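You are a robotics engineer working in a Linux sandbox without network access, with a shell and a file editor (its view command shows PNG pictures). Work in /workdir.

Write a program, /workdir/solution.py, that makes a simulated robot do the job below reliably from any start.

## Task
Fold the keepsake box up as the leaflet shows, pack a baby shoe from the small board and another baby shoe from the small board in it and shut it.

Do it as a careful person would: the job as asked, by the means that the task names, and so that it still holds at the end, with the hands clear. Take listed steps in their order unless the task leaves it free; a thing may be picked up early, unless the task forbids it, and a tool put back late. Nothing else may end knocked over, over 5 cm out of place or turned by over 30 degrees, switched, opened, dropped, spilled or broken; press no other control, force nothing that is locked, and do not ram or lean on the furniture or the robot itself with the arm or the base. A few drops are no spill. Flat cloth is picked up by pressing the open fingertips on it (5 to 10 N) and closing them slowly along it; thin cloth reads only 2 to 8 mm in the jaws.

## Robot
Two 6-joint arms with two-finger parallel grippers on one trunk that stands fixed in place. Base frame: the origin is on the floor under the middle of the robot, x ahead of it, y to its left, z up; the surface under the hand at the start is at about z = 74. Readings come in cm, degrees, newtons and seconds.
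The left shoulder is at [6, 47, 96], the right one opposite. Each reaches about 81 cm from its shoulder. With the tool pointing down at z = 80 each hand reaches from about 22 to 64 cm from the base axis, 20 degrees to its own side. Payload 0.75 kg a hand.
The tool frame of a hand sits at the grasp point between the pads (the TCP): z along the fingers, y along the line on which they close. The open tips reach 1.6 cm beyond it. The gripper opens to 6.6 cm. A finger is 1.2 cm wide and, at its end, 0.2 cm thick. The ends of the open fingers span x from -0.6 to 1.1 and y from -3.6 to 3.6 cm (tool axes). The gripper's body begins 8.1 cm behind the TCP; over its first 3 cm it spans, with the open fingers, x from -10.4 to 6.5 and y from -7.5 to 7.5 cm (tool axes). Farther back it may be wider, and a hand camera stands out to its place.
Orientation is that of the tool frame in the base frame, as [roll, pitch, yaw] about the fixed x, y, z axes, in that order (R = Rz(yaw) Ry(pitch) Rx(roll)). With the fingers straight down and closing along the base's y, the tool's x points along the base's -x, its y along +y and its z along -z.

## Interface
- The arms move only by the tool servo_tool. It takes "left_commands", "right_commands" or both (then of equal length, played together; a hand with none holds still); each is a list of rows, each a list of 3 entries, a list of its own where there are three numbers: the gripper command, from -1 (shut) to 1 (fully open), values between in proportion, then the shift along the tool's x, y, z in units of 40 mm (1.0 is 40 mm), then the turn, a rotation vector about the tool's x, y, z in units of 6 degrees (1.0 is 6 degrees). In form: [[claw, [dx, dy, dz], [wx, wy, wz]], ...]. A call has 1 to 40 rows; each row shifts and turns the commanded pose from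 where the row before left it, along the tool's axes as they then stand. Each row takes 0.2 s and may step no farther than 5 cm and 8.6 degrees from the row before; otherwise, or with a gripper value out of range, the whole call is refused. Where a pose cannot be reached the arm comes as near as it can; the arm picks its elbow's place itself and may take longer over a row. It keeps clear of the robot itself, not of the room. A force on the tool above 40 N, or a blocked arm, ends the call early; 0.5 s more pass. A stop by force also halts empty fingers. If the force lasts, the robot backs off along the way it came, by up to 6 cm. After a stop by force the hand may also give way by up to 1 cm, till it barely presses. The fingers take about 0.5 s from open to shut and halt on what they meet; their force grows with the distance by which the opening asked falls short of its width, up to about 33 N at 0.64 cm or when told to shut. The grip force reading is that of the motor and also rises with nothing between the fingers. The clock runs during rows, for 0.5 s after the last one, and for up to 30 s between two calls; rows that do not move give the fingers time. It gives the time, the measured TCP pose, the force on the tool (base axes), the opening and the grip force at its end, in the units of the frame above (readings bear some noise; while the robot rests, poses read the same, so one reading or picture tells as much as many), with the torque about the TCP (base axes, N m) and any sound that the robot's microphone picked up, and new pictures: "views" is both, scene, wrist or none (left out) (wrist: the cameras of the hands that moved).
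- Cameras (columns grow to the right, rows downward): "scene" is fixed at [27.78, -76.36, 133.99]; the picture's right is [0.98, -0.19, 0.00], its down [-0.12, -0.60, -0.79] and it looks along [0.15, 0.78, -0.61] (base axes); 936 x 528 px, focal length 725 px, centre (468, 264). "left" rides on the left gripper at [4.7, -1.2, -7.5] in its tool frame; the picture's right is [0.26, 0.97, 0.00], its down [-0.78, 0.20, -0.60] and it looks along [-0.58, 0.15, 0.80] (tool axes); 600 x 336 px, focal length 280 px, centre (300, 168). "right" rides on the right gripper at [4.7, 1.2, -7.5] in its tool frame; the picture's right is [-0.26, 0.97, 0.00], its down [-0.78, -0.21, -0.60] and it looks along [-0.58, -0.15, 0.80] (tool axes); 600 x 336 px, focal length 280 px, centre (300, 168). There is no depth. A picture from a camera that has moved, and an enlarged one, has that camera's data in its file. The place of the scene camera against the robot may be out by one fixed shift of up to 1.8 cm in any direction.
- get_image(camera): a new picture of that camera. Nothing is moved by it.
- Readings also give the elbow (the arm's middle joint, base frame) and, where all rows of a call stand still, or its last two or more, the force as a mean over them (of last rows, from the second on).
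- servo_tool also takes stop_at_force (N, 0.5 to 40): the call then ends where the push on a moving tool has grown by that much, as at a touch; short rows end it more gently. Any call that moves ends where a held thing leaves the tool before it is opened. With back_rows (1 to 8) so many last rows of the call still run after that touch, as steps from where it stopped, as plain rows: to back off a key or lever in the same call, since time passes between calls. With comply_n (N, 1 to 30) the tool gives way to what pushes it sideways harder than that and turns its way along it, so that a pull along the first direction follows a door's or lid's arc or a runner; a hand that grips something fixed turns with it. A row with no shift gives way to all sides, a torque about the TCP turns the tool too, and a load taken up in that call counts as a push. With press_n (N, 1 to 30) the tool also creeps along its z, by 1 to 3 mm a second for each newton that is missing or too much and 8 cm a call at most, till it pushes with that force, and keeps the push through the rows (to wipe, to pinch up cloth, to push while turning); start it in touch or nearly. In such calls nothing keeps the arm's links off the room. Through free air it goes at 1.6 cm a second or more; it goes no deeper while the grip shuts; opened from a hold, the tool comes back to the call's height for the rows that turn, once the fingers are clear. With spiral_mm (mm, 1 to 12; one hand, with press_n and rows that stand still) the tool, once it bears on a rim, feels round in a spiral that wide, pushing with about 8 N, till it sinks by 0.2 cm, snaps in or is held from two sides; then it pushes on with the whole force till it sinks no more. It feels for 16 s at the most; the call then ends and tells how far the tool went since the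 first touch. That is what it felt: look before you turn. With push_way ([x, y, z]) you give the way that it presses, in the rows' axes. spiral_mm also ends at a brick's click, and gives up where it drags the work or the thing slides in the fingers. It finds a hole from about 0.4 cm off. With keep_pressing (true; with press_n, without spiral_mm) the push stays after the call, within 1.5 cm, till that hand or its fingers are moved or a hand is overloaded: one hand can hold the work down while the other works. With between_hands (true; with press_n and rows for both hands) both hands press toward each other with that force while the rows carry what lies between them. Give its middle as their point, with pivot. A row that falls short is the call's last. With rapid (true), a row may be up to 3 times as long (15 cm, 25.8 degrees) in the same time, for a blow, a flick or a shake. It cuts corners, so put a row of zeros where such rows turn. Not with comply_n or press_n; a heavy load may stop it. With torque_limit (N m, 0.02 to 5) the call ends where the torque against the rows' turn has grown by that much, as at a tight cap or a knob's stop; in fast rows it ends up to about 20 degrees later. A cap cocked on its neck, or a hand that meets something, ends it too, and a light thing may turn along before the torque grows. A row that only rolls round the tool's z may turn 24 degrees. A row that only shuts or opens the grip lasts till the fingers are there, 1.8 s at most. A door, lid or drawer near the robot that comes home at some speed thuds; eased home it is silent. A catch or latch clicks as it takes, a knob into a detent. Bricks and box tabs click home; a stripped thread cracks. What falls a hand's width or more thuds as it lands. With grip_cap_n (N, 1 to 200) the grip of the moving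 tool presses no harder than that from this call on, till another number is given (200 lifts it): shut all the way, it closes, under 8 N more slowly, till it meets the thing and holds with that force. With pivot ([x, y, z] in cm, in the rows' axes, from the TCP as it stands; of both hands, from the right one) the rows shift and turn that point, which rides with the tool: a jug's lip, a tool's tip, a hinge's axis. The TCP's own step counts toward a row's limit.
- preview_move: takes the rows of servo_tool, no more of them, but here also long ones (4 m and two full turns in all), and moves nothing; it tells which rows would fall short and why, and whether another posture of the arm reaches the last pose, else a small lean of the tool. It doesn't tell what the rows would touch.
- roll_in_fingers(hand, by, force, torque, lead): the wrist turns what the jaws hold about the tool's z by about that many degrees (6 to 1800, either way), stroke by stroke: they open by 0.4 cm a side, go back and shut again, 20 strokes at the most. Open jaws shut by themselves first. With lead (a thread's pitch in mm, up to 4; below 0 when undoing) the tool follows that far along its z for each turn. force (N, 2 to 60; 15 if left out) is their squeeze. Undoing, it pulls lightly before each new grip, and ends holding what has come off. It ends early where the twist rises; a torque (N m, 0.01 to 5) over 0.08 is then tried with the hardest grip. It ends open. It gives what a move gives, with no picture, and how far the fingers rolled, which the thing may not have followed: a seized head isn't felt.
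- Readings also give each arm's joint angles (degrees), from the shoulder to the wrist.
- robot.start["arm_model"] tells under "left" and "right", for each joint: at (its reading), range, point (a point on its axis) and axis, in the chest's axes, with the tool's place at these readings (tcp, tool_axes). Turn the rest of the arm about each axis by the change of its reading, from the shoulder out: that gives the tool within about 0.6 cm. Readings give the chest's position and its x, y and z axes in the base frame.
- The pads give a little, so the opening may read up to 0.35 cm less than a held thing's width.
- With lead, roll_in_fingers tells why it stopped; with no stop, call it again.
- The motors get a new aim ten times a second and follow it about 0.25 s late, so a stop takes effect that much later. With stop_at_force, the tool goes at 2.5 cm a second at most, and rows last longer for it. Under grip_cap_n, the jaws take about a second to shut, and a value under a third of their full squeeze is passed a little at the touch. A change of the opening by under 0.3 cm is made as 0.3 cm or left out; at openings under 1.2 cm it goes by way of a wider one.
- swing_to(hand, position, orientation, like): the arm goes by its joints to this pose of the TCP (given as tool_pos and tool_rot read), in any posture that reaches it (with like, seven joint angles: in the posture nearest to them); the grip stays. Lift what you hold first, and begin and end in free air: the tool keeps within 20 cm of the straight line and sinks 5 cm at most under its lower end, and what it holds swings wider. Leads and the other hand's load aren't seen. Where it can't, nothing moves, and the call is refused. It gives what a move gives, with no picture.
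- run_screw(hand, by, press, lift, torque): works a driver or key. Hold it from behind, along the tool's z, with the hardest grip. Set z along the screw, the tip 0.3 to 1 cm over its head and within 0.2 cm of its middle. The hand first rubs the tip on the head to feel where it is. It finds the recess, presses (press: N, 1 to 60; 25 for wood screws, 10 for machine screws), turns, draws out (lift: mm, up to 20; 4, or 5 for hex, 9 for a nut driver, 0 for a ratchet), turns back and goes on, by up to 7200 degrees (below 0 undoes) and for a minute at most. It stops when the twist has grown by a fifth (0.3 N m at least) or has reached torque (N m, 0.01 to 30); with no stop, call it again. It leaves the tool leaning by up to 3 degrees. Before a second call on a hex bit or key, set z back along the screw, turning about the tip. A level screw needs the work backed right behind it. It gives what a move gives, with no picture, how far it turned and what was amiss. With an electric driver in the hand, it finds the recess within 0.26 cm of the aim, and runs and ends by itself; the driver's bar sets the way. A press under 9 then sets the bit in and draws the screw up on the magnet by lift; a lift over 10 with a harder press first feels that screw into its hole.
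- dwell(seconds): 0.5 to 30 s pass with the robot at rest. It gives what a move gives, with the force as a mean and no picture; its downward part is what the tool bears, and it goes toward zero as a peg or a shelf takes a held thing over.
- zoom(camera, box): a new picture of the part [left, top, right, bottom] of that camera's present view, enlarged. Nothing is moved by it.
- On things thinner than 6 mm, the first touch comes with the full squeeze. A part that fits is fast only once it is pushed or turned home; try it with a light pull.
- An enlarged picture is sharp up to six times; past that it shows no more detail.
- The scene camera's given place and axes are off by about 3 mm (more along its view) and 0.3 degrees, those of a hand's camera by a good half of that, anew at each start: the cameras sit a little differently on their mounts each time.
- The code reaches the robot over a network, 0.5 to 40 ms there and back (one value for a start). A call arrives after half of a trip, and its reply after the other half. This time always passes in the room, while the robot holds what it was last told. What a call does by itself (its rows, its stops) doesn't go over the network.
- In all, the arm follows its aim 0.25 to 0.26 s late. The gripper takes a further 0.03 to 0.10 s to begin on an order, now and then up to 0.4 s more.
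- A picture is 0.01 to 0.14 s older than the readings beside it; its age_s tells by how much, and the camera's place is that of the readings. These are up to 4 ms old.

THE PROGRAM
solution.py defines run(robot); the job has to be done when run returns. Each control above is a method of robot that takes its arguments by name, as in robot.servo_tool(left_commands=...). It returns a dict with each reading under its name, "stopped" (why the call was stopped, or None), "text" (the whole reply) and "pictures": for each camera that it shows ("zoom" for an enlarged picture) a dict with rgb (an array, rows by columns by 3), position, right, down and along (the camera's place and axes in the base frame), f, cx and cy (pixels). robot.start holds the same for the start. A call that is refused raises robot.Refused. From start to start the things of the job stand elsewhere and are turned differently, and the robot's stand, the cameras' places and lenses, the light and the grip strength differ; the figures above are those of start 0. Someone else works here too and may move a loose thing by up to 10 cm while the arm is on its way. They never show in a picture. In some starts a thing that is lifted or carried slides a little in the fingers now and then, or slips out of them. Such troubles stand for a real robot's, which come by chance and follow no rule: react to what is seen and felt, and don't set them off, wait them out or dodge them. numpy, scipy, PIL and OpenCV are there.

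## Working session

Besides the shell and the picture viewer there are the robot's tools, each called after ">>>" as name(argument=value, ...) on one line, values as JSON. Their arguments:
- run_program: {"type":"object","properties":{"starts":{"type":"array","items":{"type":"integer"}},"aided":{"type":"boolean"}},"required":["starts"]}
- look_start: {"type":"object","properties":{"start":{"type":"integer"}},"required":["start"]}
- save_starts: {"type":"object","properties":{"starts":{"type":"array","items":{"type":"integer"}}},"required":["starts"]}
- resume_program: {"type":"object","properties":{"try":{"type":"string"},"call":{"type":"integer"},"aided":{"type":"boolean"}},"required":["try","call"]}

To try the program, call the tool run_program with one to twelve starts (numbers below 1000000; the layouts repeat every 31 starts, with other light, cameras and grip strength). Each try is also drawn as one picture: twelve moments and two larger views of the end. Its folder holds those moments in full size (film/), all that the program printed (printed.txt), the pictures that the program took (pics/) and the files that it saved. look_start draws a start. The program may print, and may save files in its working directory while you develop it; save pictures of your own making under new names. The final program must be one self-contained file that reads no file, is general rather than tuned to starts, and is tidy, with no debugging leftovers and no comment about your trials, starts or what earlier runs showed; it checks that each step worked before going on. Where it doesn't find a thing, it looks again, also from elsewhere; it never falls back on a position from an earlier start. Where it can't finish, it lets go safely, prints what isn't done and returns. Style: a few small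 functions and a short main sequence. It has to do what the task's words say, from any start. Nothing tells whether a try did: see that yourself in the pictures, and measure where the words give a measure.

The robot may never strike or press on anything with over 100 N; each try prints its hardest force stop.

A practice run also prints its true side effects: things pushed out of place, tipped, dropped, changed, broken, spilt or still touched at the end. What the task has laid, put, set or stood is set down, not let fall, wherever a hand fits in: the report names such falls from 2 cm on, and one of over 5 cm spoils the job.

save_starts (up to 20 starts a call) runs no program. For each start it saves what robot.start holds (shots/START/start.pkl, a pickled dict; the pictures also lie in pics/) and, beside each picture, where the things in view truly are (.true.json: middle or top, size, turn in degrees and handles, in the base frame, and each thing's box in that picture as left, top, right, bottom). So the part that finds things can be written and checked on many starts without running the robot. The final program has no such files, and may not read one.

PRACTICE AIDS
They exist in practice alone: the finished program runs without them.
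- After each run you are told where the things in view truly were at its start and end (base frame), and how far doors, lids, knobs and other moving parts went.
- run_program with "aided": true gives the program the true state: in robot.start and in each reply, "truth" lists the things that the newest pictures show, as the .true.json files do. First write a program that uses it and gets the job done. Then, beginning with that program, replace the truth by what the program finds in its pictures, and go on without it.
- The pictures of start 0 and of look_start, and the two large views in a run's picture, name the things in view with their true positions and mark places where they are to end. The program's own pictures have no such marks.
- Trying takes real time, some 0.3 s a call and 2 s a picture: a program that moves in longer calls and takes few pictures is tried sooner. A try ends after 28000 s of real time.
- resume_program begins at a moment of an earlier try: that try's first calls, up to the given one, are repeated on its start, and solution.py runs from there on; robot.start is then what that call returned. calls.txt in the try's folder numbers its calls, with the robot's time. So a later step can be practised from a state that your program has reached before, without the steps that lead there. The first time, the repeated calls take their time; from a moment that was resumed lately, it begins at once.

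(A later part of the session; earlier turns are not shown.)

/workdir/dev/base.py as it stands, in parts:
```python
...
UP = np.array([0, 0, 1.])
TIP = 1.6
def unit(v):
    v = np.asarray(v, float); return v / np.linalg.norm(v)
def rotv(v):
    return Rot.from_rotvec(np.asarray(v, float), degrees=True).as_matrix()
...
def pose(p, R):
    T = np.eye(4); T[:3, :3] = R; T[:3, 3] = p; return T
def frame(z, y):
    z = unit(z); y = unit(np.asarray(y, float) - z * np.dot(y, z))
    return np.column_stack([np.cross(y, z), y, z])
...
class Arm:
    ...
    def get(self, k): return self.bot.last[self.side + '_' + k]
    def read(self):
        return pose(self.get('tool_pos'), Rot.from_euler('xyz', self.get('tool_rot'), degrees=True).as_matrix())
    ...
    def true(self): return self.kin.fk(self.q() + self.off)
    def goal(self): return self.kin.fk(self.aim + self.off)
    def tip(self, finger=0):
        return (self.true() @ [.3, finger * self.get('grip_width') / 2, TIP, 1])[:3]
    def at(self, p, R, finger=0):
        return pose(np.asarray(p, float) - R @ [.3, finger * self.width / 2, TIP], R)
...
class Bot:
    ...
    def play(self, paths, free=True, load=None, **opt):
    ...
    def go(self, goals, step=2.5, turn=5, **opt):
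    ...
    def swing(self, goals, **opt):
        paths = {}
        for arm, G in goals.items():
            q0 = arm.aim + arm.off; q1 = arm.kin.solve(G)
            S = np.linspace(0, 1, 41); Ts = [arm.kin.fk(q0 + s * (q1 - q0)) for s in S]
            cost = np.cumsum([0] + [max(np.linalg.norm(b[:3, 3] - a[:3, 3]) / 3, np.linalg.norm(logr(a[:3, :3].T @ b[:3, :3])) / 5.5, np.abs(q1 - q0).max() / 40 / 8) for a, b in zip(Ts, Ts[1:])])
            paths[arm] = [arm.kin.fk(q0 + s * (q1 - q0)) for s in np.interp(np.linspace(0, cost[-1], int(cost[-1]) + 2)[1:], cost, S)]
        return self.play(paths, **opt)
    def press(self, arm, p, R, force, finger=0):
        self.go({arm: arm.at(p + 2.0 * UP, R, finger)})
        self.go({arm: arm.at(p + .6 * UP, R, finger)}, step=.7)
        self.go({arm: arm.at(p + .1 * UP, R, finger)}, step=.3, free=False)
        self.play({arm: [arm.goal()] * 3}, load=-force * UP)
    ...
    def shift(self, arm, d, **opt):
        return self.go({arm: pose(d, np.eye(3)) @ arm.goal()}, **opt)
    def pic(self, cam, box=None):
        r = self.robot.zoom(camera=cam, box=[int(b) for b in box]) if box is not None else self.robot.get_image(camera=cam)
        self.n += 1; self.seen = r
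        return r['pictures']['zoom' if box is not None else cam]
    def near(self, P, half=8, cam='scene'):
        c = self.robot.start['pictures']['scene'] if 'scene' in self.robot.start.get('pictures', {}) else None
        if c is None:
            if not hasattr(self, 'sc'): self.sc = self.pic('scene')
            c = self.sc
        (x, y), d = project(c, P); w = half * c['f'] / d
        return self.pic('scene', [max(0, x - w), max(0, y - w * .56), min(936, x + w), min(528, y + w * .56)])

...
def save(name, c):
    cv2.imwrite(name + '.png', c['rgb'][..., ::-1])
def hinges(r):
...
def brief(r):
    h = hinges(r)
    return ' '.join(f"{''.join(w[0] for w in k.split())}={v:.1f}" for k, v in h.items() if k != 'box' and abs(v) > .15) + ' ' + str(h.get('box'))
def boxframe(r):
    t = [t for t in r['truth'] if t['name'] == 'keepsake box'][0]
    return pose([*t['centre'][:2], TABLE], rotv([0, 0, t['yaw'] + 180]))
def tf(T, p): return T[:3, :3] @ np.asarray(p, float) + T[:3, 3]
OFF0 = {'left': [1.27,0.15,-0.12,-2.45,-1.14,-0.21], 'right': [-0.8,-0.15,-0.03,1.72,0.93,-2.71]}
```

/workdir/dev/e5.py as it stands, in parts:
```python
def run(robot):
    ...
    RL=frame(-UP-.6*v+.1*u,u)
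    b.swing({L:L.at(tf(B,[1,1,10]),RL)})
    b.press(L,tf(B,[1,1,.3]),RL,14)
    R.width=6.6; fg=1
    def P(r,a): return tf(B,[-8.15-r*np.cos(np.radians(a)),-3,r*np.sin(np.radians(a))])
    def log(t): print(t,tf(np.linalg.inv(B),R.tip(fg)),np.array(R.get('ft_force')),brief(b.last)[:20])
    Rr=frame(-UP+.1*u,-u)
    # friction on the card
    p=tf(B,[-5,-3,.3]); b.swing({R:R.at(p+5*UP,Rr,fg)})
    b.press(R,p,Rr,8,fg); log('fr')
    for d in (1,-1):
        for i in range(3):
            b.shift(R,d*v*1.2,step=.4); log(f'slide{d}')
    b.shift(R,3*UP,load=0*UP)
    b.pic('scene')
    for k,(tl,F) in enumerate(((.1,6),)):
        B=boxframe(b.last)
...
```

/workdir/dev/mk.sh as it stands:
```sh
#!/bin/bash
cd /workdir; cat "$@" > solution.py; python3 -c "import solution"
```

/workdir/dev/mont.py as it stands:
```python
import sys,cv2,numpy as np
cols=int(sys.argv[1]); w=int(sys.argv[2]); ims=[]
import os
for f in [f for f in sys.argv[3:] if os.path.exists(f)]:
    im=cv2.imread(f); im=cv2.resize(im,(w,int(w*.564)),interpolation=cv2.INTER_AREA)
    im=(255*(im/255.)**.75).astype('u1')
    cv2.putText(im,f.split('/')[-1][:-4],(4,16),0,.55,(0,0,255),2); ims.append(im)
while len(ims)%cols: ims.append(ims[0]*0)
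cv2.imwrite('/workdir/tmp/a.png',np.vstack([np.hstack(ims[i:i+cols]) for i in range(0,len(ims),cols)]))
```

>>> run_program(starts=[0], aided=true)

```text
start 0: the program ran to its end; ended at 37 s after 31 calls; force stops 1, the hardest at 46 N; side effects: keepsake is still touched; picture: runs/015_start0/film.png
truly, at the start (base frame, cm): keepsake box middle [41.0, -1.6, 74.1], turned -171.0 degrees; baby shoe middle [44.2, 27.9, 76.2], turned -68.0 degrees; keepsake box inside top [41.0, -1.8, 74.3], turned -171.0 degrees; baby shoe middle [30.9, 23.5, 76.2], turned -73.0 degrees; keepsake box right side middle [30.2, -3.4, 74.1], turned to -0.0 degrees (shut 90.0, open 0.0); keepsake box right back ear middle [32.0, -14.0, 74.1], turned to 0.0 degrees (shut 90.0, open 0.0); keepsake box back wall middle [42.8, -12.4, 74.1], turned to -0.0 degrees (shut 90.0, open 0.0); keepsake box right front ear middle [28.5, 7.2, 74.1], turned to -0.0 degrees (shut 90.0, open 0.0); keepsake box right lid wing middle [34.9, -24.6, 74.1], turned to 0.0 degrees (shut 90.0, open 0.0); keepsake box lid middle [44.5, -22.6, 74.1], turned to 0.0 degrees (shut 90.0, open 0.0); keepsake box front wall middle [39.2, 9.2, 74.1], turned to -0.0 degrees (shut 90.0, open 0.0); keepsake box left side middle [51.8, 0.2, 74.1], turned to -0.0 degrees (shut 90.0, open 0.0); keepsake box left back ear middle [53.5, -10.4, 74.1], turned to 0.0 degrees (shut 90.0, open 0.0); keepsake box wall top middle [38.7, 12.2, 74.1], turned to -0.0 degrees (shut 90.0, open 0.0); small board middle [37.5, 25.8, 74.2], turned -71.0 degrees; keepsake box inner wall middle [38.2, 15.2, 74.1], turned to -0.0 degrees (shut 90.0, open 0.0)
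truly, at the end (base frame, cm): keepsake box middle [42.2, -1.6, 74.2], turned -168.0 degrees; baby shoe middle [44.2, 27.9, 76.2], turned -68.0 degrees; keepsake box inside top [42.2, -1.7, 74.3], turned -168.0 degrees; baby shoe middle [30.9, 23.5, 76.2], turned -73.0 degrees; keepsake box right side middle [31.5, -3.8, 74.2], turned to 0.7 degrees (shut 90.0, open 0.0); keepsake box right back ear middle [33.7, -14.3, 74.2], turned to 0.1 degrees (shut 90.0, open 0.0); keepsake box front wall middle [39.9, 9.1, 74.2], turned to 0.0 degrees (shut 90.0, open 0.0); keepsake box left side middle [52.8, 0.7, 74.2], turned to 0.1 degrees (shut 90.0, open 0.0); keepsake box wall top middle [39.3, 12.1, 74.2], turned to 0.0 degrees (shut 90.0, open 0.0); keepsake box back wall middle [44.4, -12.3, 74.2], turned to -0.0 degrees (shut 90.0, open 0.0); keepsake box right front ear middle [29.3, 6.7, 74.2], turned to 0.0 degrees (shut 90.0, open 0.0); keepsake box left front ear middle [50.6, 11.2, 74.2], turned to 0.0 degrees (shut 90.0, open 0.0); keepsake box inner wall middle [38.7, 15.1, 74.2], turned to -0.0 degrees (shut 90.0, open 0.0); keepsake box left back ear middle [55.0, -9.9, 74.2], turned to 0.1 degrees (shut 90.0, open 0.0); keepsake box right lid wing middle [37.0, -24.8, 74.2], turned to 0.0 degrees (shut 90.0, open 0.0); keepsake box lid middle [46.5, -22.4, 74.1], turned to 0.0 degrees (shut 90.0, open 0.0)
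truly, parts that move: keepsake box right side turns from 90 (shut) to 0 (open) degrees: -0 at the start, -0 to 0.7 on the way, 0.7 at the end; keepsake box right back ear turns from 90 (shut) to 0 (open) degrees: 0 at the start, 0 to 0.1 on the way, 0.1 at the end; keepsake box back wall turns from 90 (shut) to 0 (open) degrees: -0 at the start, -0 to 0.1 on the way, -0 at the end; keepsake box right front ear turns from 90 (shut) to 0 (open) degrees: -0 at the start, -0 to -0 on the way, 0 at the end; keepsake box right lid wing turns from 90 (shut) to 0 (open) degrees: 0 at the start, 0 to 0 on the way, 0 at the end; keepsake box lid turns from 90 (shut) to 0 (open) degrees: 0 at the start, -0.1 to 0 on the way, 0 at the end; keepsake box front wall turns from 90 (shut) to 0 (open) degrees: -0 at the start, -0 to -0 on the way, 0 at the end; keepsake box left side turns from 90 (shut) to 0 (open) degrees: -0 at the start, -0 to 0.1 on the way, 0.1 at the end
STOP 10 stopped in row 3 (right hand): the force on the tool passed its limit at 46 N (the readings are from after the stop) (hand on the other arm); the commanded pose is now the measured one
fr [-1.67 -6.09  5.7 ] [ 2.3 -3.9 15.6]  ([41.1, -1.4, 74.1]
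slide1 [-1.73 -6.1   5.66] [ 0.6 -4.4 13.3]  ([41.1, -1.4, 74.1]
slide1 [-1.76 -6.1   5.66] [-0.4 -5.3 13.8]  ([41.1, -1.4, 74.1]
slide1 [-1.76 -6.1   5.66] [ 0.  -5.2 14.4]  ([41.1, -1.4, 74.1]
slide-1 [-2.5  -6.35  5.48] [4.5 6.6 7. ]  ([40.9, -1.6, 74.1]
slide-1 [-3.14 -6.74  5.48] [ 3.8 11.   6.2]  ([40.5, -1.9, 74.1]
slide-1 [-3.61 -7.13  5.56] [ 2.  11.5  6.6]  ([40.4, -2.0, 74.1]
down [-14.14  -3.06   0.11] [ 0.6 -1.2  9. ]  ([40.7, -1.9, 74.1]
edge [-13.84  -2.95   0.12] [-5.2 -3.9  5.8]  ([40.7, -1.9, 74.1]
push [-12.22  -3.52   0.26] [-0.8 -1.3 -0.5] rs=0.7 ([42.0, -1.6,
ease [-12.07  -3.38   0.27] [-0.4  0.  -1.7] rs=0.7 ([42.1, -1.6,
up0 [-12.19  -3.43   0.39] [-0.5 -0.1 -1.5] rs=0.7 ([42.2, -1.6,
```

```bash
cd /workdir; sed -i 's/p=tf(B,\[-5,-3,.3\])/p=tf(B,[-12.5,-5,.3])/; s/b.press(R,p,Rr,8,fg); log(.fr.)/b.press(R,p,Rr,7,fg); log("fr")/' dev/e5.py; dev/mk.sh dev/base.py dev/e5.py
```

```text
(no output)
```

>>> run_program(starts=[0], aided=true)

```text
start 0: the program ran to its end; ended at 47 s after 53 calls; force stops 0; side effects: keepsake is still touched; picture: runs/016_start0/film.png
truly, at the start (base frame, cm): keepsake box middle [41.0, -1.6, 74.1], turned -171.0 degrees; baby shoe middle [44.2, 27.9, 76.2], turned -68.0 degrees; keepsake box inside top [41.0, -1.8, 74.3], turned -171.0 degrees; baby shoe middle [30.9, 23.5, 76.2], turned -73.0 degrees; keepsake box right side middle [30.2, -3.4, 74.1], turned to -0.0 degrees (shut 90.0, open 0.0); keepsake box right back ear middle [32.0, -14.0, 74.1], turned to 0.0 degrees (shut 90.0, open 0.0); keepsake box back wall middle [42.8, -12.4, 74.1], turned to -0.0 degrees (shut 90.0, open 0.0); keepsake box right front ear middle [28.5, 7.2, 74.1], turned to -0.0 degrees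 (shut 90.0, open 0.0); keepsake box right lid wing middle [34.9, -24.6, 74.1], turned to 0.0 degrees (shut 90.0, open 0.0); keepsake box lid middle [44.5, -22.6, 74.1], turned to 0.0 degrees (shut 90.0, open 0.0); keepsake box front wall middle [39.2, 9.2, 74.1], turned to -0.0 degrees (shut 90.0, open 0.0); keepsake box left side middle [51.8, 0.2, 74.1], turned to -0.0 degrees (shut 90.0, open 0.0); keepsake box left back ear middle [53.5, -10.4, 74.1], turned to 0.0 degrees (shut 90.0, open 0.0); keepsake box wall top middle [38.7, 12.2, 74.1], turned to -0.0 degrees (shut 90.0, open 0.0); small board middle [37.5, 25.8, 74.2], turned -71.0 degrees; keepsake box inner wall middle [38.2, 15.2, 74.1], turned to -0.0 degrees (shut 90.0, open 0.0)
truly, at the end (base frame, cm): keepsake box middle [41.4, -1.3, 74.1], turned -173.0 degrees; baby shoe middle [44.2, 27.9, 76.2], turned -68.0 degrees; keepsake box inside top [41.4, -1.5, 74.3], turned -173.0 degrees; baby shoe middle [30.9, 23.5, 76.2], turned -73.0 degrees; keepsake box right side middle [30.5, -2.7, 74.1], turned to 0.0 degrees (shut 90.0, open 0.0); keepsake box right back ear middle [31.9, -13.4, 74.2], turned to 0.8 degrees (shut 90.0, open 0.0); keepsake box front wall middle [40.0, 9.5, 74.2], turned to 0.0 degrees (shut 90.0, open 0.0); keepsake box left side middle [52.2, 0.0, 74.2], turned to 0.1 degrees (shut 90.0, open 0.0); keepsake box wall top middle [39.6, 12.6, 74.2], turned to -0.0 degrees (shut 90.0, open 0.0); keepsake box back wall middle [42.7, -12.2, 74.1], turned to 0.0 degrees (shut 90.0, open 0.0); keepsake box left front ear middle [50.8, 10.7, 74.2], turned to 0.0 degrees (shut 90.0, open 0.0); keepsake box right front ear middle [29.2, 8.0, 74.2], turned to 0.2 degrees (shut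 90.0, open 0.0); keepsake box inner wall middle [39.2, 15.6, 74.2], turned to -0.0 degrees (shut 90.0, open 0.0); keepsake box left back ear middle [53.5, -10.6, 74.2], turned to 0.1 degrees (shut 90.0, open 0.0); keepsake box right lid wing middle [34.4, -24.1, 74.2], turned to 0.0 degrees (shut 90.0, open 0.0); keepsake box lid middle [44.1, -22.5, 74.2], turned to -0.0 degrees (shut 90.0, open 0.0)
truly, parts that move: keepsake box right side turns from 90 (shut) to 0 (open) degrees: -0 at the start, -0.1 to 9.4 on the way, 0 at the end; keepsake box right back ear turns from 90 (shut) to 0 (open) degrees: 0 at the start, 0 to 0.8 on the way, 0.8 at the end; keepsake box back wall turns from 90 (shut) to 0 (open) degrees: -0 at the start, -0 to 0.1 on the way, 0 at the end; keepsake box right front ear turns from 90 (shut) to 0 (open) degrees: -0 at the start, -0 to 0.2 on the way, 0.2 at the end; keepsake box right lid wing turns from 90 (shut) to 0 (open) degrees: 0 at the start, 0 to 0 on the way, 0 at the end; keepsake box lid turns from 90 (shut) to 0 (open) degrees: 0 at the start, -0.1 to 0 on the way, -0 at the end; keepsake box front wall turns from 90 (shut) to 0 (open) degrees: -0 at the start, -0 to -0 on the way, 0 at the end; keepsake box left side turns from 90 (shut) to 0 (open) degrees: -0 at the start, -0 to 0.1 on the way, 0.1 at the end
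fr [-12.41  -4.92   0.4 ] [ 2.1  0.5 10.7]  ([41.1, -1.7, 74.1]
slide1 [-12.35  -4.92   0.39] [ -3.9 -12.2  17.9] rbe=0.3 ([41.1, -1.7
slide1 [-12.27  -4.48   0.38] [ -5.7 -19.1  19.4] rbe=0.8 ([41.2, -1.5
slide1 [-11.92  -3.22   0.38] [ -4.3 -15.6  17.9] rbe=0.8 rfe=0.2 ([41
slide-1 [-11.94  -3.21   0.38] [4.3 0.7 4.7] rbe=0.8 rfe=0.2 ([41
slide-1 [-12.45  -3.75   0.39] [2.4 4.5 4.2] rbe=0.8 rfe=0.2 ([41
slide-1 [-12.77  -4.51   0.4 ] [0.4 5.2 2.9] rbe=0.8 rfe=0.2 ([41
down [-14.28  -2.66   0.11] [1.9 2.2 5.7] rbe=0.8 rfe=0.2 ([41
edge [-13.93  -2.69   0.12] [-5.3 -3.3  5.8] rbe=0.8 rfe=0.2 ([41
push [-13.61  -2.76   0.12] [-8.  -1.1 -1.1] rbe=0.8 rfe=0.2 ([41
ease [-13.6   -2.75   0.13] [-6.9 -3.9 -1.4] rbe=0.8 rfe=0.2 ([41
up0 [-13.6   -2.75   0.14] [-6.3 -1.7 -1.9] rs=0.2 rbe=0.8 rfe=0
up1 [-13.6   -2.75   0.15] [-4.9 -0.5 -2.8] rs=0.3 rbe=0.8 rfe=0
up2 [-13.59  -2.74   0.17] [-4.8  0.  -2.6] rs=0.5 rbe=0.8 rfe=0
up3 [-13.59  -2.73   0.21] [-5.4 -0.7 -2.7] rs=0.8 rbe=0.8 rfe=0
up4 [-13.6   -2.74   0.26] [-5.5 -0.8 -2.8] rs=1.7 rbe=0.8 rfe=0
up5 [-13.61  -2.77   0.36] [-4.8  0.3 -3. ] rs=2.4 rbe=0.8 rfe=0
up6 [-13.6   -2.76   0.44] [-4.8  0.  -2.2] rs=3.3 rbe=0.8 rfe=0
up7 [-13.57  -2.76   0.52] [-5.7  0.  -3.1] rs=4.2 rbe=0.8 rfe=0
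up8 [-13.56  -2.75   0.61] [-4.5  0.4 -3.6] rs=5.1 rbe=0.8 rfe=0
up9 [-13.57  -2.76   0.75] [-4.2  0.8 -3.8] rs=6.8 rbe=0.8 rfe=0
up10 [-13.57  -2.76   0.8 ] [-4.5  0.8 -3.2] rs=7.3 rbe=0.8 rfe=0
up11 [-13.54  -2.75   1.03] [-4.1  1.5 -3.7] rs=9.4 rbe=0.8 rfe=0
up12 [-12.72  -3.01   1.5 ] [ 0.5  0.4 -0.4] rbe=0.8 rfe=0.2 ([41
```

```bash
cd /workdir; python3 dev/mont.py 3 560 runs/016_start0/{a0,a8,a11,w0,w8,w11}.png
```

```text
(no output)
```

View /workdir/tmp/a.png

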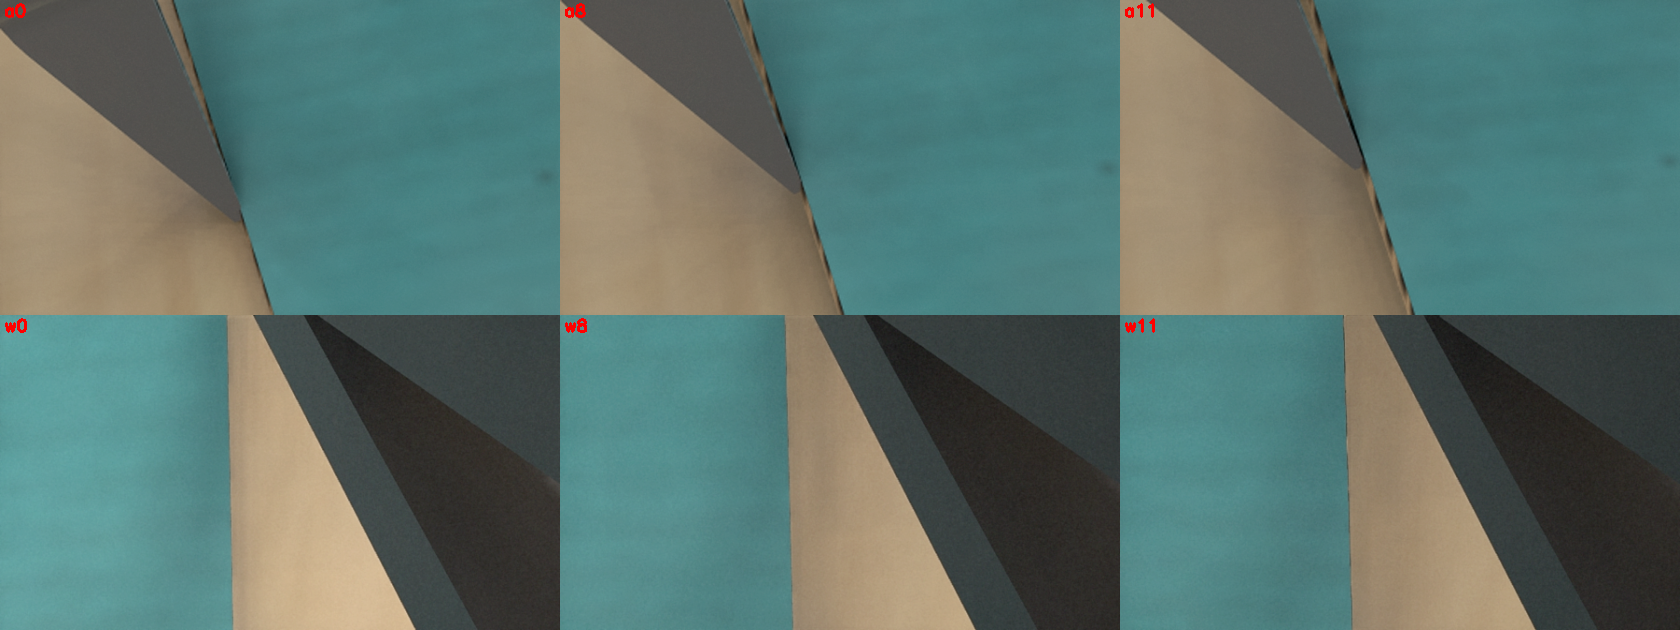

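```bash
cd /workdir; cat > dev/e7.py <<'EOF'
def run(robot):
    b=Bot(robot); L,R=b.L,b.R
    L.off=np.array(OFF0['left']); R.off=np.array(OFF0['right'])
    B=boxframe(robot.start); u,v=B[:3,0],B[:3,1]
    b.swing({R:R.at(tf(B,[0,-35,12]),frame(-UP,v))})
    b.pic('scene')
    L.width=0
    RL=frame(-UP-.6*v+.1*u,u)
    b.swing({L:L.at(tf(B,[3,3,10]),RL)})
    b.press(L,tf(B,[3,3,.3]),RL,14)
    R.width=6.6; fg=1
    def P(r,a): return tf(B,[-8.15-r*np.cos(np.radians(a)),-3,r*np.sin(np.radians(a))])
    def log(t): print(t,tf(np.linalg.inv(B),R.tip(fg)),np.array(R.get('ft_force')),brief(b.last)[:20])
    def ori(ty,tx,yaw): return rotv(yaw*UP)@rotv(-ty*v)@rotv(tx*u)@frame(-UP,-u)
    def G(p,Rr): return pose(p-Rr@[-.2,3.3,TIP],Rr)   # vertex A (+v side)
    print(ori(10,20,0))
    F=5
    for k in range(2):
        B=boxframe(b.last)
        Rr=ori(10,0,-10)
        p=P(6.2,0)
        b.swing({R:R.at(p+5*UP,Rr,fg)})
        b.press(R,p,Rr,2,fg); log('down')
        b.go({R:G(P(5.5,0),Rr)},step=.3,load=-2*UP+2*u); log('edge')
        b.play({R:[R.goal()]*3},load=-2*UP+F*u); log('push')
        for tx in (8,16,24):
            b.go({R:G(P(5.5,0)+UP*np.sin(np.radians(tx)),ori(10,tx,-10))},turn=2,load=-1*UP+F*u); log(f'roll{tx}')
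        save(f'a{k}',b.near(P(5.5,0),4))
        b.go({R:G(P(5.5,0)+UP*.4,ori(18,24,3))},turn=2); log('yaw')
        save(f'b{k}',b.near(P(5.5,0),4))
        for a in (5,8,12,16,20,25,30,40,50):
            d=unit(P(0,0)-P(1,a))
            b.go({R:G(P(5.5,a),ori(18,24,3))},step=.3,load=d*(6 if a<25 else 5 if a<45 else 2)+UP*min(a/4,3)); log(f'arc{a}')
            if hinges(b.last)['right side']<2 and a>8: break
        if hinges(b.last)['right side']>10: break
        b.shift(R,3*UP,load=0*UP)
    else: return
    Rr=ori(10,24,0)
    b.go({R:R.at(P(4,55),Rr,fg)},step=.5,load=0*UP); log('in')
    for a in (70,90,105,120):
        b.go({R:R.at(P(4,a),Rr,fg)},step=.7); log(f'fold{a}')
        if a==120: save(f'c{a}',b.near(p,12))
        b.go({R:R.at(P(4.5,max(25,a-55)),Rr,fg)},step=.7); log(f'back')
    b.last=robot.dwell(seconds=25); log('dwell')
EOF
dev/mk.sh dev/base.py dev/e7.py
```

```text
(no output)
```

>>> run_program(starts=[0], aided=true)

```text
start 0: the program ran to its end; ended at 77 s after 40 calls; force stops 0; side effects: keepsake is still touched; keepsake right side is still touched; picture: runs/017_start0/film.png
truly, at the start (base frame, cm): keepsake box middle [41.0, -1.6, 74.1], turned -171.0 degrees; baby shoe middle [44.2, 27.9, 76.2], turned -68.0 degrees; keepsake box inside top [41.0, -1.8, 74.3], turned -171.0 degrees; baby shoe middle [30.9, 23.5, 76.2], turned -73.0 degrees; keepsake box right side middle [30.2, -3.4, 74.1], turned to -0.0 degrees (shut 90.0, open 0.0); keepsake box right back ear middle [32.0, -14.0, 74.1], turned to 0.0 degrees (shut 90.0, open 0.0); keepsake box back wall middle [42.8, -12.4, 74.1], turned to -0.0 degrees (shut 90.0, open 0.0); keepsake box right front ear middle [28.5, 7.2, 74.1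], turned to -0.0 degrees (shut 90.0, open 0.0); keepsake box right lid wing middle [34.9, -24.6, 74.1], turned to 0.0 degrees (shut 90.0, open 0.0); keepsake box lid middle [44.5, -22.6, 74.1], turned to 0.0 degrees (shut 90.0, open 0.0); keepsake box front wall middle [39.2, 9.2, 74.1], turned to -0.0 degrees (shut 90.0, open 0.0); keepsake box left side middle [51.8, 0.2, 74.1], turned to -0.0 degrees (shut 90.0, open 0.0); keepsake box left back ear middle [53.5, -10.4, 74.1], turned to 0.0 degrees (shut 90.0, open 0.0); keepsake box wall top middle [38.7, 12.2, 74.1], turned to -0.0 degrees (shut 90.0, open 0.0); small board middle [37.5, 25.8, 74.2], turned -71.0 degrees; keepsake box inner wall middle [38.2, 15.2, 74.1], turned to -0.0 degrees (shut 90.0, open 0.0)
truly, at the end (base frame, cm): keepsake box middle [41.3, -1.6, 74.1], turned -170.0 degrees; baby shoe middle [44.2, 27.9, 76.2], turned -68.0 degrees; keepsake box inside top [41.3, -1.8, 74.3], turned -170.0 degrees; baby shoe middle [30.9, 23.5, 76.2], turned -73.0 degrees; keepsake box right side middle [32.5, -3.3, 76.8], turned to 73.6 degrees (shut 90.0, open 0.0); keepsake box front wall middle [39.3, 9.1, 74.1], turned to 0.0 degrees (shut 90.0, open 0.0); keepsake box right back ear middle [34.5, -13.9, 76.8], turned to 0.0 degrees (shut 90.0, open 0.0); keepsake box left side middle [52.0, 0.3, 74.1], turned to 0.0 degrees (shut 90.0, open 0.0); keepsake box left front ear middle [50.1, 10.9, 74.2], turned to 0.0 degrees (shut 90.0, open 0.0); keepsake box wall top middle [38.8, 12.1, 74.2], turned to -0.0 degrees (shut 90.0, open 0.0); keepsake box back wall middle [43.3, -12.4, 74.1], turned to 0.0 degrees (shut 90.0, open 0.0); keepsake box inner wall middle [38.2, 15.1, 74.2], turned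 to -0.0 degrees (shut 90.0, open 0.0); keepsake box right front ear middle [30.6, 7.3, 76.8], turned to -0.0 degrees (shut 90.0, open 0.0); keepsake box left back ear middle [54.0, -10.2, 74.2], turned to 0.0 degrees (shut 90.0, open 0.0); keepsake box right lid wing middle [35.6, -24.7, 74.2], turned to 0.0 degrees (shut 90.0, open 0.0); keepsake box lid middle [45.2, -22.6, 74.2], turned to -0.0 degrees (shut 90.0, open 0.0)
truly, parts that move: keepsake box right side turns from 90 (shut) to 0 (open) degrees: -0 at the start, -0 to 107.1 on the way, 73.6 at the end; keepsake box right back ear turns from 90 (shut) to 0 (open) degrees: 0 at the start, 0 to 0 on the way, 0 at the end; keepsake box back wall turns from 90 (shut) to 0 (open) degrees: -0 at the start, -0 to -0 on the way, 0 at the end; keepsake box right front ear turns from 90 (shut) to 0 (open) degrees: -0 at the start, -0 to -0 on the way, -0 at the end; keepsake box right lid wing turns from 90 (shut) to 0 (open) degrees: 0 at the start, 0 to 0 on the way, 0 at the end; keepsake box lid turns from 90 (shut) to 0 (open) degrees: 0 at the start, 0 to 0 on the way, -0 at the end; keepsake box front wall turns from 90 (shut) to 0 (open) degrees: -0 at the start, -0 to -0 on the way, 0 at the end; keepsake box left side turns from 90 (shut) to 0 (open) degrees: -0 at the start, -0 to -0 on the way, 0 at the end
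[[ 0.21 -0.97  0.11]
 [-0.92 -0.15  0.36]
 [-0.34 -0.17 -0.93]]
down [-14.17  -2.84   0.12] [-0.4 -0.9  6. ]  ([41.0, -1.7, 74.1]
edge [-13.99  -2.93   0.13] [-4.9 -1.7  4.4]  ([41.0, -1.7, 74.1]
push [-13.65  -3.     0.15] [-6.  -0.8  0. ]  ([41.0, -1.7, 74.1]
roll8 [-13.67  -3.08   0.2 ] [-2.6  3.  -1.6] rs=1.3 ([41.0, -1.7,
roll16 [-13.61  -3.16   0.28] [-3.1  1.7 -0.7] rs=1.8 ([41.0, -1.7,
roll24 [-13.59  -3.25   0.36] [-3.1  2.4 -0.4] rs=1.7 ([41.1, -1.7,
yaw [-13.63  -3.18   0.39] [-4.7 -1.7  2.1] rs=1.6 ([41.1, -1.7,
arc5 [-13.61  -3.2    0.4 ] [-7.4 -2.8 -0.8] rs=1.8 ([41.1, -1.7,
arc8 [-13.59  -3.22   0.55] [-7.2 -1.3 -3. ] rs=3.5 ([41.1, -1.7,
arc12 [-13.53  -3.22   0.93] [-6.9 -3.9 -3.6] rs=7.1 ([41.1, -1.6,
arc16 [-13.45  -3.21   1.13] [-6.5 -1.8 -3.9] rs=9.5 ([41.2, -1.6,
arc20 [-13.29  -3.31   1.5 ] [-6.6 -1.  -4.9] rs=13.1 ([41.2, -1.6
arc25 [-13.2   -3.35   1.9 ] [-3.8 -0.6 -5.5] rs=17.6 ([41.2, -1.6
arc30 [-13.05  -3.37   2.3 ] [-4.9 -0.8 -5.5] rs=22.0 ([41.3, -1.6
arc40 [-12.76  -3.39   2.88] [-5.6 -1.8 -3.8] rs=28.6 ([41.3, -1.7
arc50 [-12.32  -3.35   3.59] [-5.4 -3.5 -2.5] rs=37.5 ([41.3, -1.6
in [-12.13  -2.25   3.04] [-9.3 -6.3  2.9] rs=38.9 ([41.3, -1.6
fold70 [-9.06 -2.76  3.99] [-5.6 -0.6  0.3] rs=75.4 ([41.3, -1.6
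back [-11.08  -3.66   1.94] [ 1.1  2.8 -1.5] rs=46.5 ([41.3, -1.6
fold90 [-8.89 -3.12  3.48] [-5.2 -3.8 -0.9] rs=75.6 ([41.3, -1.6
back [-11.08  -3.06   2.93] [ 1.6  1.9 -2.9] rs=50.4 ([41.3, -1.6
fold105 [-8.2  -2.51  3.87] [-6.5 -5.3  0.8] rs=85.8 ([41.3, -1.6
back [-10.12  -3.4    3.39] [ 0.5  2.6 -3. ] rs=61.5 ([41.3, -1.6
fold120 [-7.1  -2.7   3.33] [-6.6 -5.6  0.7] rs=106.9 ([41.3, -1.
back [-9.18 -3.15  4.15] [ 1.9  1.8 -2.2] rs=74.3 ([41.3, -1.6
dwell [-9.29 -3.14  4.37] [ 0.5  1.  -1.3] rs=73.6 ([41.3, -1.6
```

```bash
cd /workdir; python3 - <<'EOF'
s=open('dev/e7.py').read()
i=s.index("    Rr=ori(10,24,0)")
s=s[:i]+'''    Rr=ori(10,24,0)
    R.width=6.6
    b.go({R:R.at(P(5,60),Rr,fg)},step=.5,load=2*u); log('in')
    for a,t in ((90,0),(90,20),(120,0),(120,5),(135,0)):
        d=unit(P(1,a+90)-P(0,0))
        b.go({R:[R.at(P(4.5,x),Rr,fg) for x in range(60,a+1,15)]},step=.7,load=4*d); log(f'fold{a}')
        if t: b.last=robot.dwell(seconds=t); log('dwell')
        b.go({R:[R.at(P(5,x),Rr,fg) for x in range(a,30,-15)]+[R.at(P(5.5,30),Rr,fg)]},step=.7,load=0*d); log(f'back')
    b.last=robot.dwell(seconds=25); log('dwell')
    b.last=robot.dwell(seconds=30); log('dwell')
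'''
s=s.replace("[3,3,10]","[5,4,10]").replace("[3,3,.3]","[5,4,.3]")
open('dev/e7.py','w').write(s)
EOF
dev/mk.sh dev/base.py dev/e7.py
```

```text
(no output)
```

>>> run_program(starts=[0], aided=true)

```text
start 0: the program ran to its end; ended at 149 s after 44 calls; force stops 0; side effects: keepsake is still touched; picture: runs/018_start0/film.png
truly, at the start (base frame, cm): keepsake box middle [41.0, -1.6, 74.1], turned -171.0 degrees; baby shoe middle [44.2, 27.9, 76.2], turned -68.0 degrees; keepsake box inside top [41.0, -1.8, 74.3], turned -171.0 degrees; baby shoe middle [30.9, 23.5, 76.2], turned -73.0 degrees; keepsake box right side middle [30.2, -3.4, 74.1], turned to -0.0 degrees (shut 90.0, open 0.0); keepsake box right back ear middle [32.0, -14.0, 74.1], turned to 0.0 degrees (shut 90.0, open 0.0); keepsake box back wall middle [42.8, -12.4, 74.1], turned to -0.0 degrees (shut 90.0, open 0.0); keepsake box right front ear middle [28.5, 7.2, 74.1], turned to -0.0 degrees (shut 90.0, open 0.0); keepsake box right lid wing middle [34.9, -24.6, 74.1], turned to 0.0 degrees (shut 90.0, open 0.0); keepsake box lid middle [44.5, -22.6, 74.1], turned to 0.0 degrees (shut 90.0, open 0.0); keepsake box front wall middle [39.2, 9.2, 74.1], turned to -0.0 degrees (shut 90.0, open 0.0); keepsake box left side middle [51.8, 0.2, 74.1], turned to -0.0 degrees (shut 90.0, open 0.0); keepsake box left back ear middle [53.5, -10.4, 74.1], turned to 0.0 degrees (shut 90.0, open 0.0); keepsake box wall top middle [38.7, 12.2, 74.1], turned to -0.0 degrees (shut 90.0, open 0.0); small board middle [37.5, 25.8, 74.2], turned -71.0 degrees; keepsake box inner wall middle [38.2, 15.2, 74.1], turned to -0.0 degrees (shut 90.0, open 0.0)
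truly, at the end (base frame, cm): keepsake box middle [41.3, -1.5, 74.1], turned -169.0 degrees; baby shoe middle [44.2, 27.9, 76.2], turned -68.0 degrees; keepsake box inside top [41.4, -1.7, 74.3], turned -169.0 degrees; baby shoe middle [30.9, 23.5, 76.2], turned -73.0 degrees; keepsake box right side middle [30.7, -3.6, 74.8], turned to 13.8 degrees (shut 90.0, open 0.0); keepsake box left side middle [52.1, 0.6, 74.2], turned to 1.1 degrees (shut 90.0, open 0.0); keepsake box front wall middle [39.2, 9.2, 74.2], turned to 0.1 degrees (shut 90.0, open 0.0); keepsake box left front ear middle [50.0, 11.1, 74.2], turned to 0.0 degrees (shut 90.0, open 0.0); keepsake box right back ear middle [32.8, -14.1, 74.8], turned to -0.0 degrees (shut 90.0, open 0.0); keepsake box wall top middle [38.6, 12.2, 74.2], turned to -0.0 degrees (shut 90.0, open 0.0); keepsake box inner wall middle [38.1, 15.2, 74.2], turned to -0.0 degrees (shut 90.0, open 0.0); keepsake box back wall middle [43.5, -12.2, 74.1], turned to 0.0 degrees (shut 90.0, open 0.0); keepsake box right front ear middle [28.7, 7.0, 74.8], turned to 0.0 degrees (shut 90.0, open 0.0); keepsake box left back ear middle [54.1, -10.0, 74.2], turned to 0.0 degrees (shut 90.0, open 0.0); keepsake box right lid wing middle [35.9, -24.7, 74.2], turned to -0.0 degrees (shut 90.0, open 0.0); keepsake box lid middle [45.5, -22.4, 74.2], turned to -0.0 degrees (shut 90.0, open 0.0)
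truly, parts that move: keepsake box right side turns from 90 (shut) to 0 (open) degrees: -0 at the start, -0 to 36 on the way, 13.8 at the end; keepsake box right back ear turns from 90 (shut) to 0 (open) degrees: 0 at the start, 0 to 0 on the way, -0 at the end; keepsake box back wall turns from 90 (shut) to 0 (open) degrees: -0 at the start, -0 to 0.4 on the way, 0 at the end; keepsake box right front ear turns from 90 (shut) to 0 (open) degrees: -0 at the start, -0 to -0 on the way, 0 at the end; keepsake box right lid wing turns from 90 (shut) to 0 (open) degrees: 0 at the start, 0 to 0 on the way, -0 at the end; keepsake box lid turns from 90 (shut) to 0 (open) degrees: 0 at the start, 0 to 0 on the way, -0 at the end; keepsake box front wall turns from 90 (shut) to 0 (open) degrees: -0 at the start, -0 to 0.1 on the way, 0.1 at the end; keepsake box left side turns from 90 (shut) to 0 (open) degrees: -0 at the start, -0 to 1.3 on the way, 1.1 at the end
[[ 0.21 -0.97  0.11]
 [-0.92 -0.15  0.36]
 [-0.34 -0.17 -0.93]]
down [-14.14  -2.96   0.13] [ 0.6 -1.4  8.4]  ([41.0, -1.6, 74.1]
edge [-14.16  -2.97   0.13] [-4.9 -2.3  7.9]  ([41.0, -1.6, 74.1]
push [-13.67  -3.15   0.18] [-6.4 -2.   0.7] rs=0.3 ([41.0, -1.6,
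roll8 [-13.68  -3.15   0.19] [-3.2  1.8 -0.2] rs=1.6 ([41.0, -1.6,
roll16 [-13.61  -3.18   0.28] [-2.9  1.9 -1.6] rs=2.5 ([41.0, -1.6,
roll24 [-13.6   -3.28   0.36] [-2.7  2.6 -0.7] rs=1.8 ([41.0, -1.6,
yaw [-13.63  -3.24   0.36] [-5.3 -3.   3.3] rs=1.7 ([41.1, -1.6,
arc5 [-13.6   -3.23   0.38] [-6.7 -3.1 -0.9] rs=1.8 ([41.1, -1.6,
arc8 [-13.53  -3.32   0.49] [-5.3 -1.7 -3.4] rs=2.8 ([41.1, -1.6,
arc12 [-13.47  -3.35   0.79] [-5.2 -2.7 -4. ] rs=6.0 ([41.1, -1.6,
arc16 [-13.37  -3.43   1.07] [-6.2 -1.2 -4.8] rs=8.8 ([41.2, -1.6,
arc20 [-13.26  -3.48   1.4 ] [-5.6 -1.8 -5.1] rs=12.1 ([41.2, -1.6
arc25 [-13.19  -3.56   1.83] [-3.9 -1.6 -3.7] rs=13.8 ls=0.8 bw=0.
arc30 [-13.14  -3.58   2.04] [-4.5 -2.  -5.6] rs=14.7 ls=1.2 bw=0.
arc40 [-12.87  -3.64   2.68] [-5.5 -2.8 -4.4] rs=21.6 ls=1.3 bw=0.
arc50 [-12.25  -3.48   3.48] [-4.7 -4.1 -3.2] rs=36.0 ls=1.3 ([41.
in [-10.1   -2.9    4.56] [-0.3 -1.5  0.6] rs=13.8 ls=1.3 ([41.
fold90 [-7.14 -3.22  4.82] [-2.3 -1.7  0. ] ls=1.3 rs=13.8 ([41.
back [-12.87  -2.82   2.7 ] [ 1.6  1.4 -1.4] rs=13.8 ls=1.3 ([41.
fold90 [-7.29 -3.34  4.87] [-1.4 -2.8  0.3] ls=1.3 rs=13.8 ([41.
dwell [-7.11 -3.3   4.83] [ 0.  -0.7  1.2] ls=1.2 rs=13.8 ([41.
back [-12.94  -2.97   2.73] [1.  2.5 0.1] rs=13.8 ls=1.2 ([41.
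fold120 [-5.3  -3.44  4.03] [-1.6 -1.   1.1] ls=1.2 rs=13.8 ([41.
back [-12.73  -3.04   2.99] [ 1.1  2.5 -1.1] rs=13.8 ls=1.2 ([41.
fold120 [-5.56 -3.43  3.73] [-1.9 -2.   1.1] ls=1.2 rs=13.8 ([41.
dwell [-5.41 -3.41  3.72] [-1.6 -1.4 -0.2] ls=1.2 rs=13.8 ([41.
back [-13.07  -3.01   2.66] [ 1.1  2.5 -0.9] rs=13.8 ls=1.2 ([41.
fold135 [-4.69 -3.38  3.  ] [-3.1 -1.   0.5] ls=1.2 rs=13.8 ([41.
back [-12.9   -2.95   2.76] [ 2.   2.  -1.2] rs=13.8 ls=1.2 ([41.
dwell [-13.03  -2.94   2.94] [ 0.6  1.4 -0.6] rs=13.8 ls=1.2 ([41.
dwell [-13.03  -2.87   3.13] [-0.2  0.1  0. ] rs=13.8 ls=1.1 ([41.
```

```bash
cd /workdir; cat tmp/top.py; python3 - <<'EOF'
import json,glob
for s in range(31):
    t=json.load(open(glob.glob(f'shots/{s}/pics/*scene*.true.json')[0]))['things']
    g=lambda n:[x for x in t if x['name']==n]
    b=g('keepsake box'); bd=g('small board')
    print(s,b and (b[0]['centre'][:2],round((b[0]['yaw']+360)%360-180)),bd and (bd[0]['centre'][:2],bd[0]['yaw']))
EOF
```

```text
import json,cv2,numpy as np
def top(fn,S=2.6,z=74.0):
    cam=json.load(open(fn+'.json')); im=cv2.imread(fn+'.png')
    y=np.arange(55,-62,-1/S); x=np.arange(85,5,-1/S)
    Y,X=np.meshgrid(y,x)
    P=np.stack([X,Y,0*X+z],-1)-cam['position']
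    d=P@cam['along']
    o=cv2.remap(im,(P@cam['right']/d*cam['f']+cam['cx']-.5).astype('f4'),(P@cam['down']/d*cam['f']+cam['cy']-.5).astype('f4'),cv2.INTER_LINEAR)
    for xx in (20,30,60): cv2.line(o,(0,int((85-xx)*S)),(o.shape[1],int((85-xx)*S)),(0,0,255))
    for sy in (47,-47): cv2.circle(o,(int((55-sy)*S),int((85-6)*S)),int(60*S),(0,255,255))
    return o
ims=[]
for s in range(31):
    o=top(f'shots/{s}/pics/000_scene'); cv2.putText(o,str(s),(3,18),0,.7,(0,255,0),2); ims.append(o)
ims+=[ims[0]*0]*5
cv2.imwrite('tmp/a.png',np.vstack([np.hstack(ims[i*6:i*6+6]) for i in range(6)]))
0 ([41.0, -1.6], 9) ([37.5, 25.8], -71.0)
1 ([43.9, -6.7], -7) ([51.3, 25.1], 75.0)
2 ([45.6, -9.7], 33) ([38.9, 30.7], 160.0)
3 ([32.7, 6.4], 1) ([43.8, 31.0], 82.0)
4 ([44.6, -1.7], -1) ([43.2, 33.3], 66.0)
5 ([42.5, -10.8], -10) ([40.2, 28.7], -111.0)
6 ([37.5, -5.5], 16) ([42.5, 27.4], -118.0)
7 ([47.9, -0.9], 5) ([47.6, 26.8], 100.0)
8 ([44.6, -3.7], -7) ([38.2, 24.7], -104.0)
9 ([48.5, -1.2], 3) ([53.2, 27.8], -80.0)
10 ([37.2, -3.9], -21) ([43.9, 33.5], -106.0)
11 ([48.2, -8.9], -10) ([45.5, 24.7], -91.0)
12 ([42.2, -7.6], 14) ([39.4, 30.5], -109.0)
13 ([42.4, -11.6], -36) ([38.9, 23.7], -80.0)
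14 ([38.4, -8.5], -14) ([40.4, 22.7], -86.0)
15 ([42.7, -6.3], 14) ([38.9, 24.7], -82.0)
16 ([36.5, -4.9], 8) ([38.7, 25.4], 94.0)
17 ([42.4, -3.6], 22) ([43.2, 25.8], -80.0)
18 ([40.1, -0.9], 4) ([45.3, 27.5], 71.0)
19 ([48.5, -1.7], 6) ([46.6, 31.8], -83.0)
20 ([41.3, -2.0], -19) ([38.7, 30.7], -102.0)
21 ([46.2, -3.4], 22) ([46.9, 27.0], -78.0)
22 ([44.9, 0.4], -9) ([50.5, 24.3], 74.0)
23 ([41.4, -10.1], 18) ([41.9, 28.3], 118.0)
24 ([32.7, 0.9], -9) ([44.9, 31.0], 77.0)
25 ([39.9, -0.4], 13) ([42.4, 25.1], -108.0)
26 ([39.1, 2.7], -24) ([41.8, 28.7], -83.0)
27 ([48.9, -2.9], -3) ([43.6, 26.9], 92.0)
28 ([36.3, -10.8], 12) ([44.2, 26.2], 102.0)
29 ([44.2, -2.0], -22) ([48.1, 32.0], -80.0)
30 ([34.2, -1.2], -37) ([39.8, 28.3], -91.0)
```

```bash
cd /workdir; sed -i 's/for xx in (20,30,60)/for xx in (20,30,50,60)/' tmp/top.py; python3 tmp/top.py
```

```text
(no output)
```

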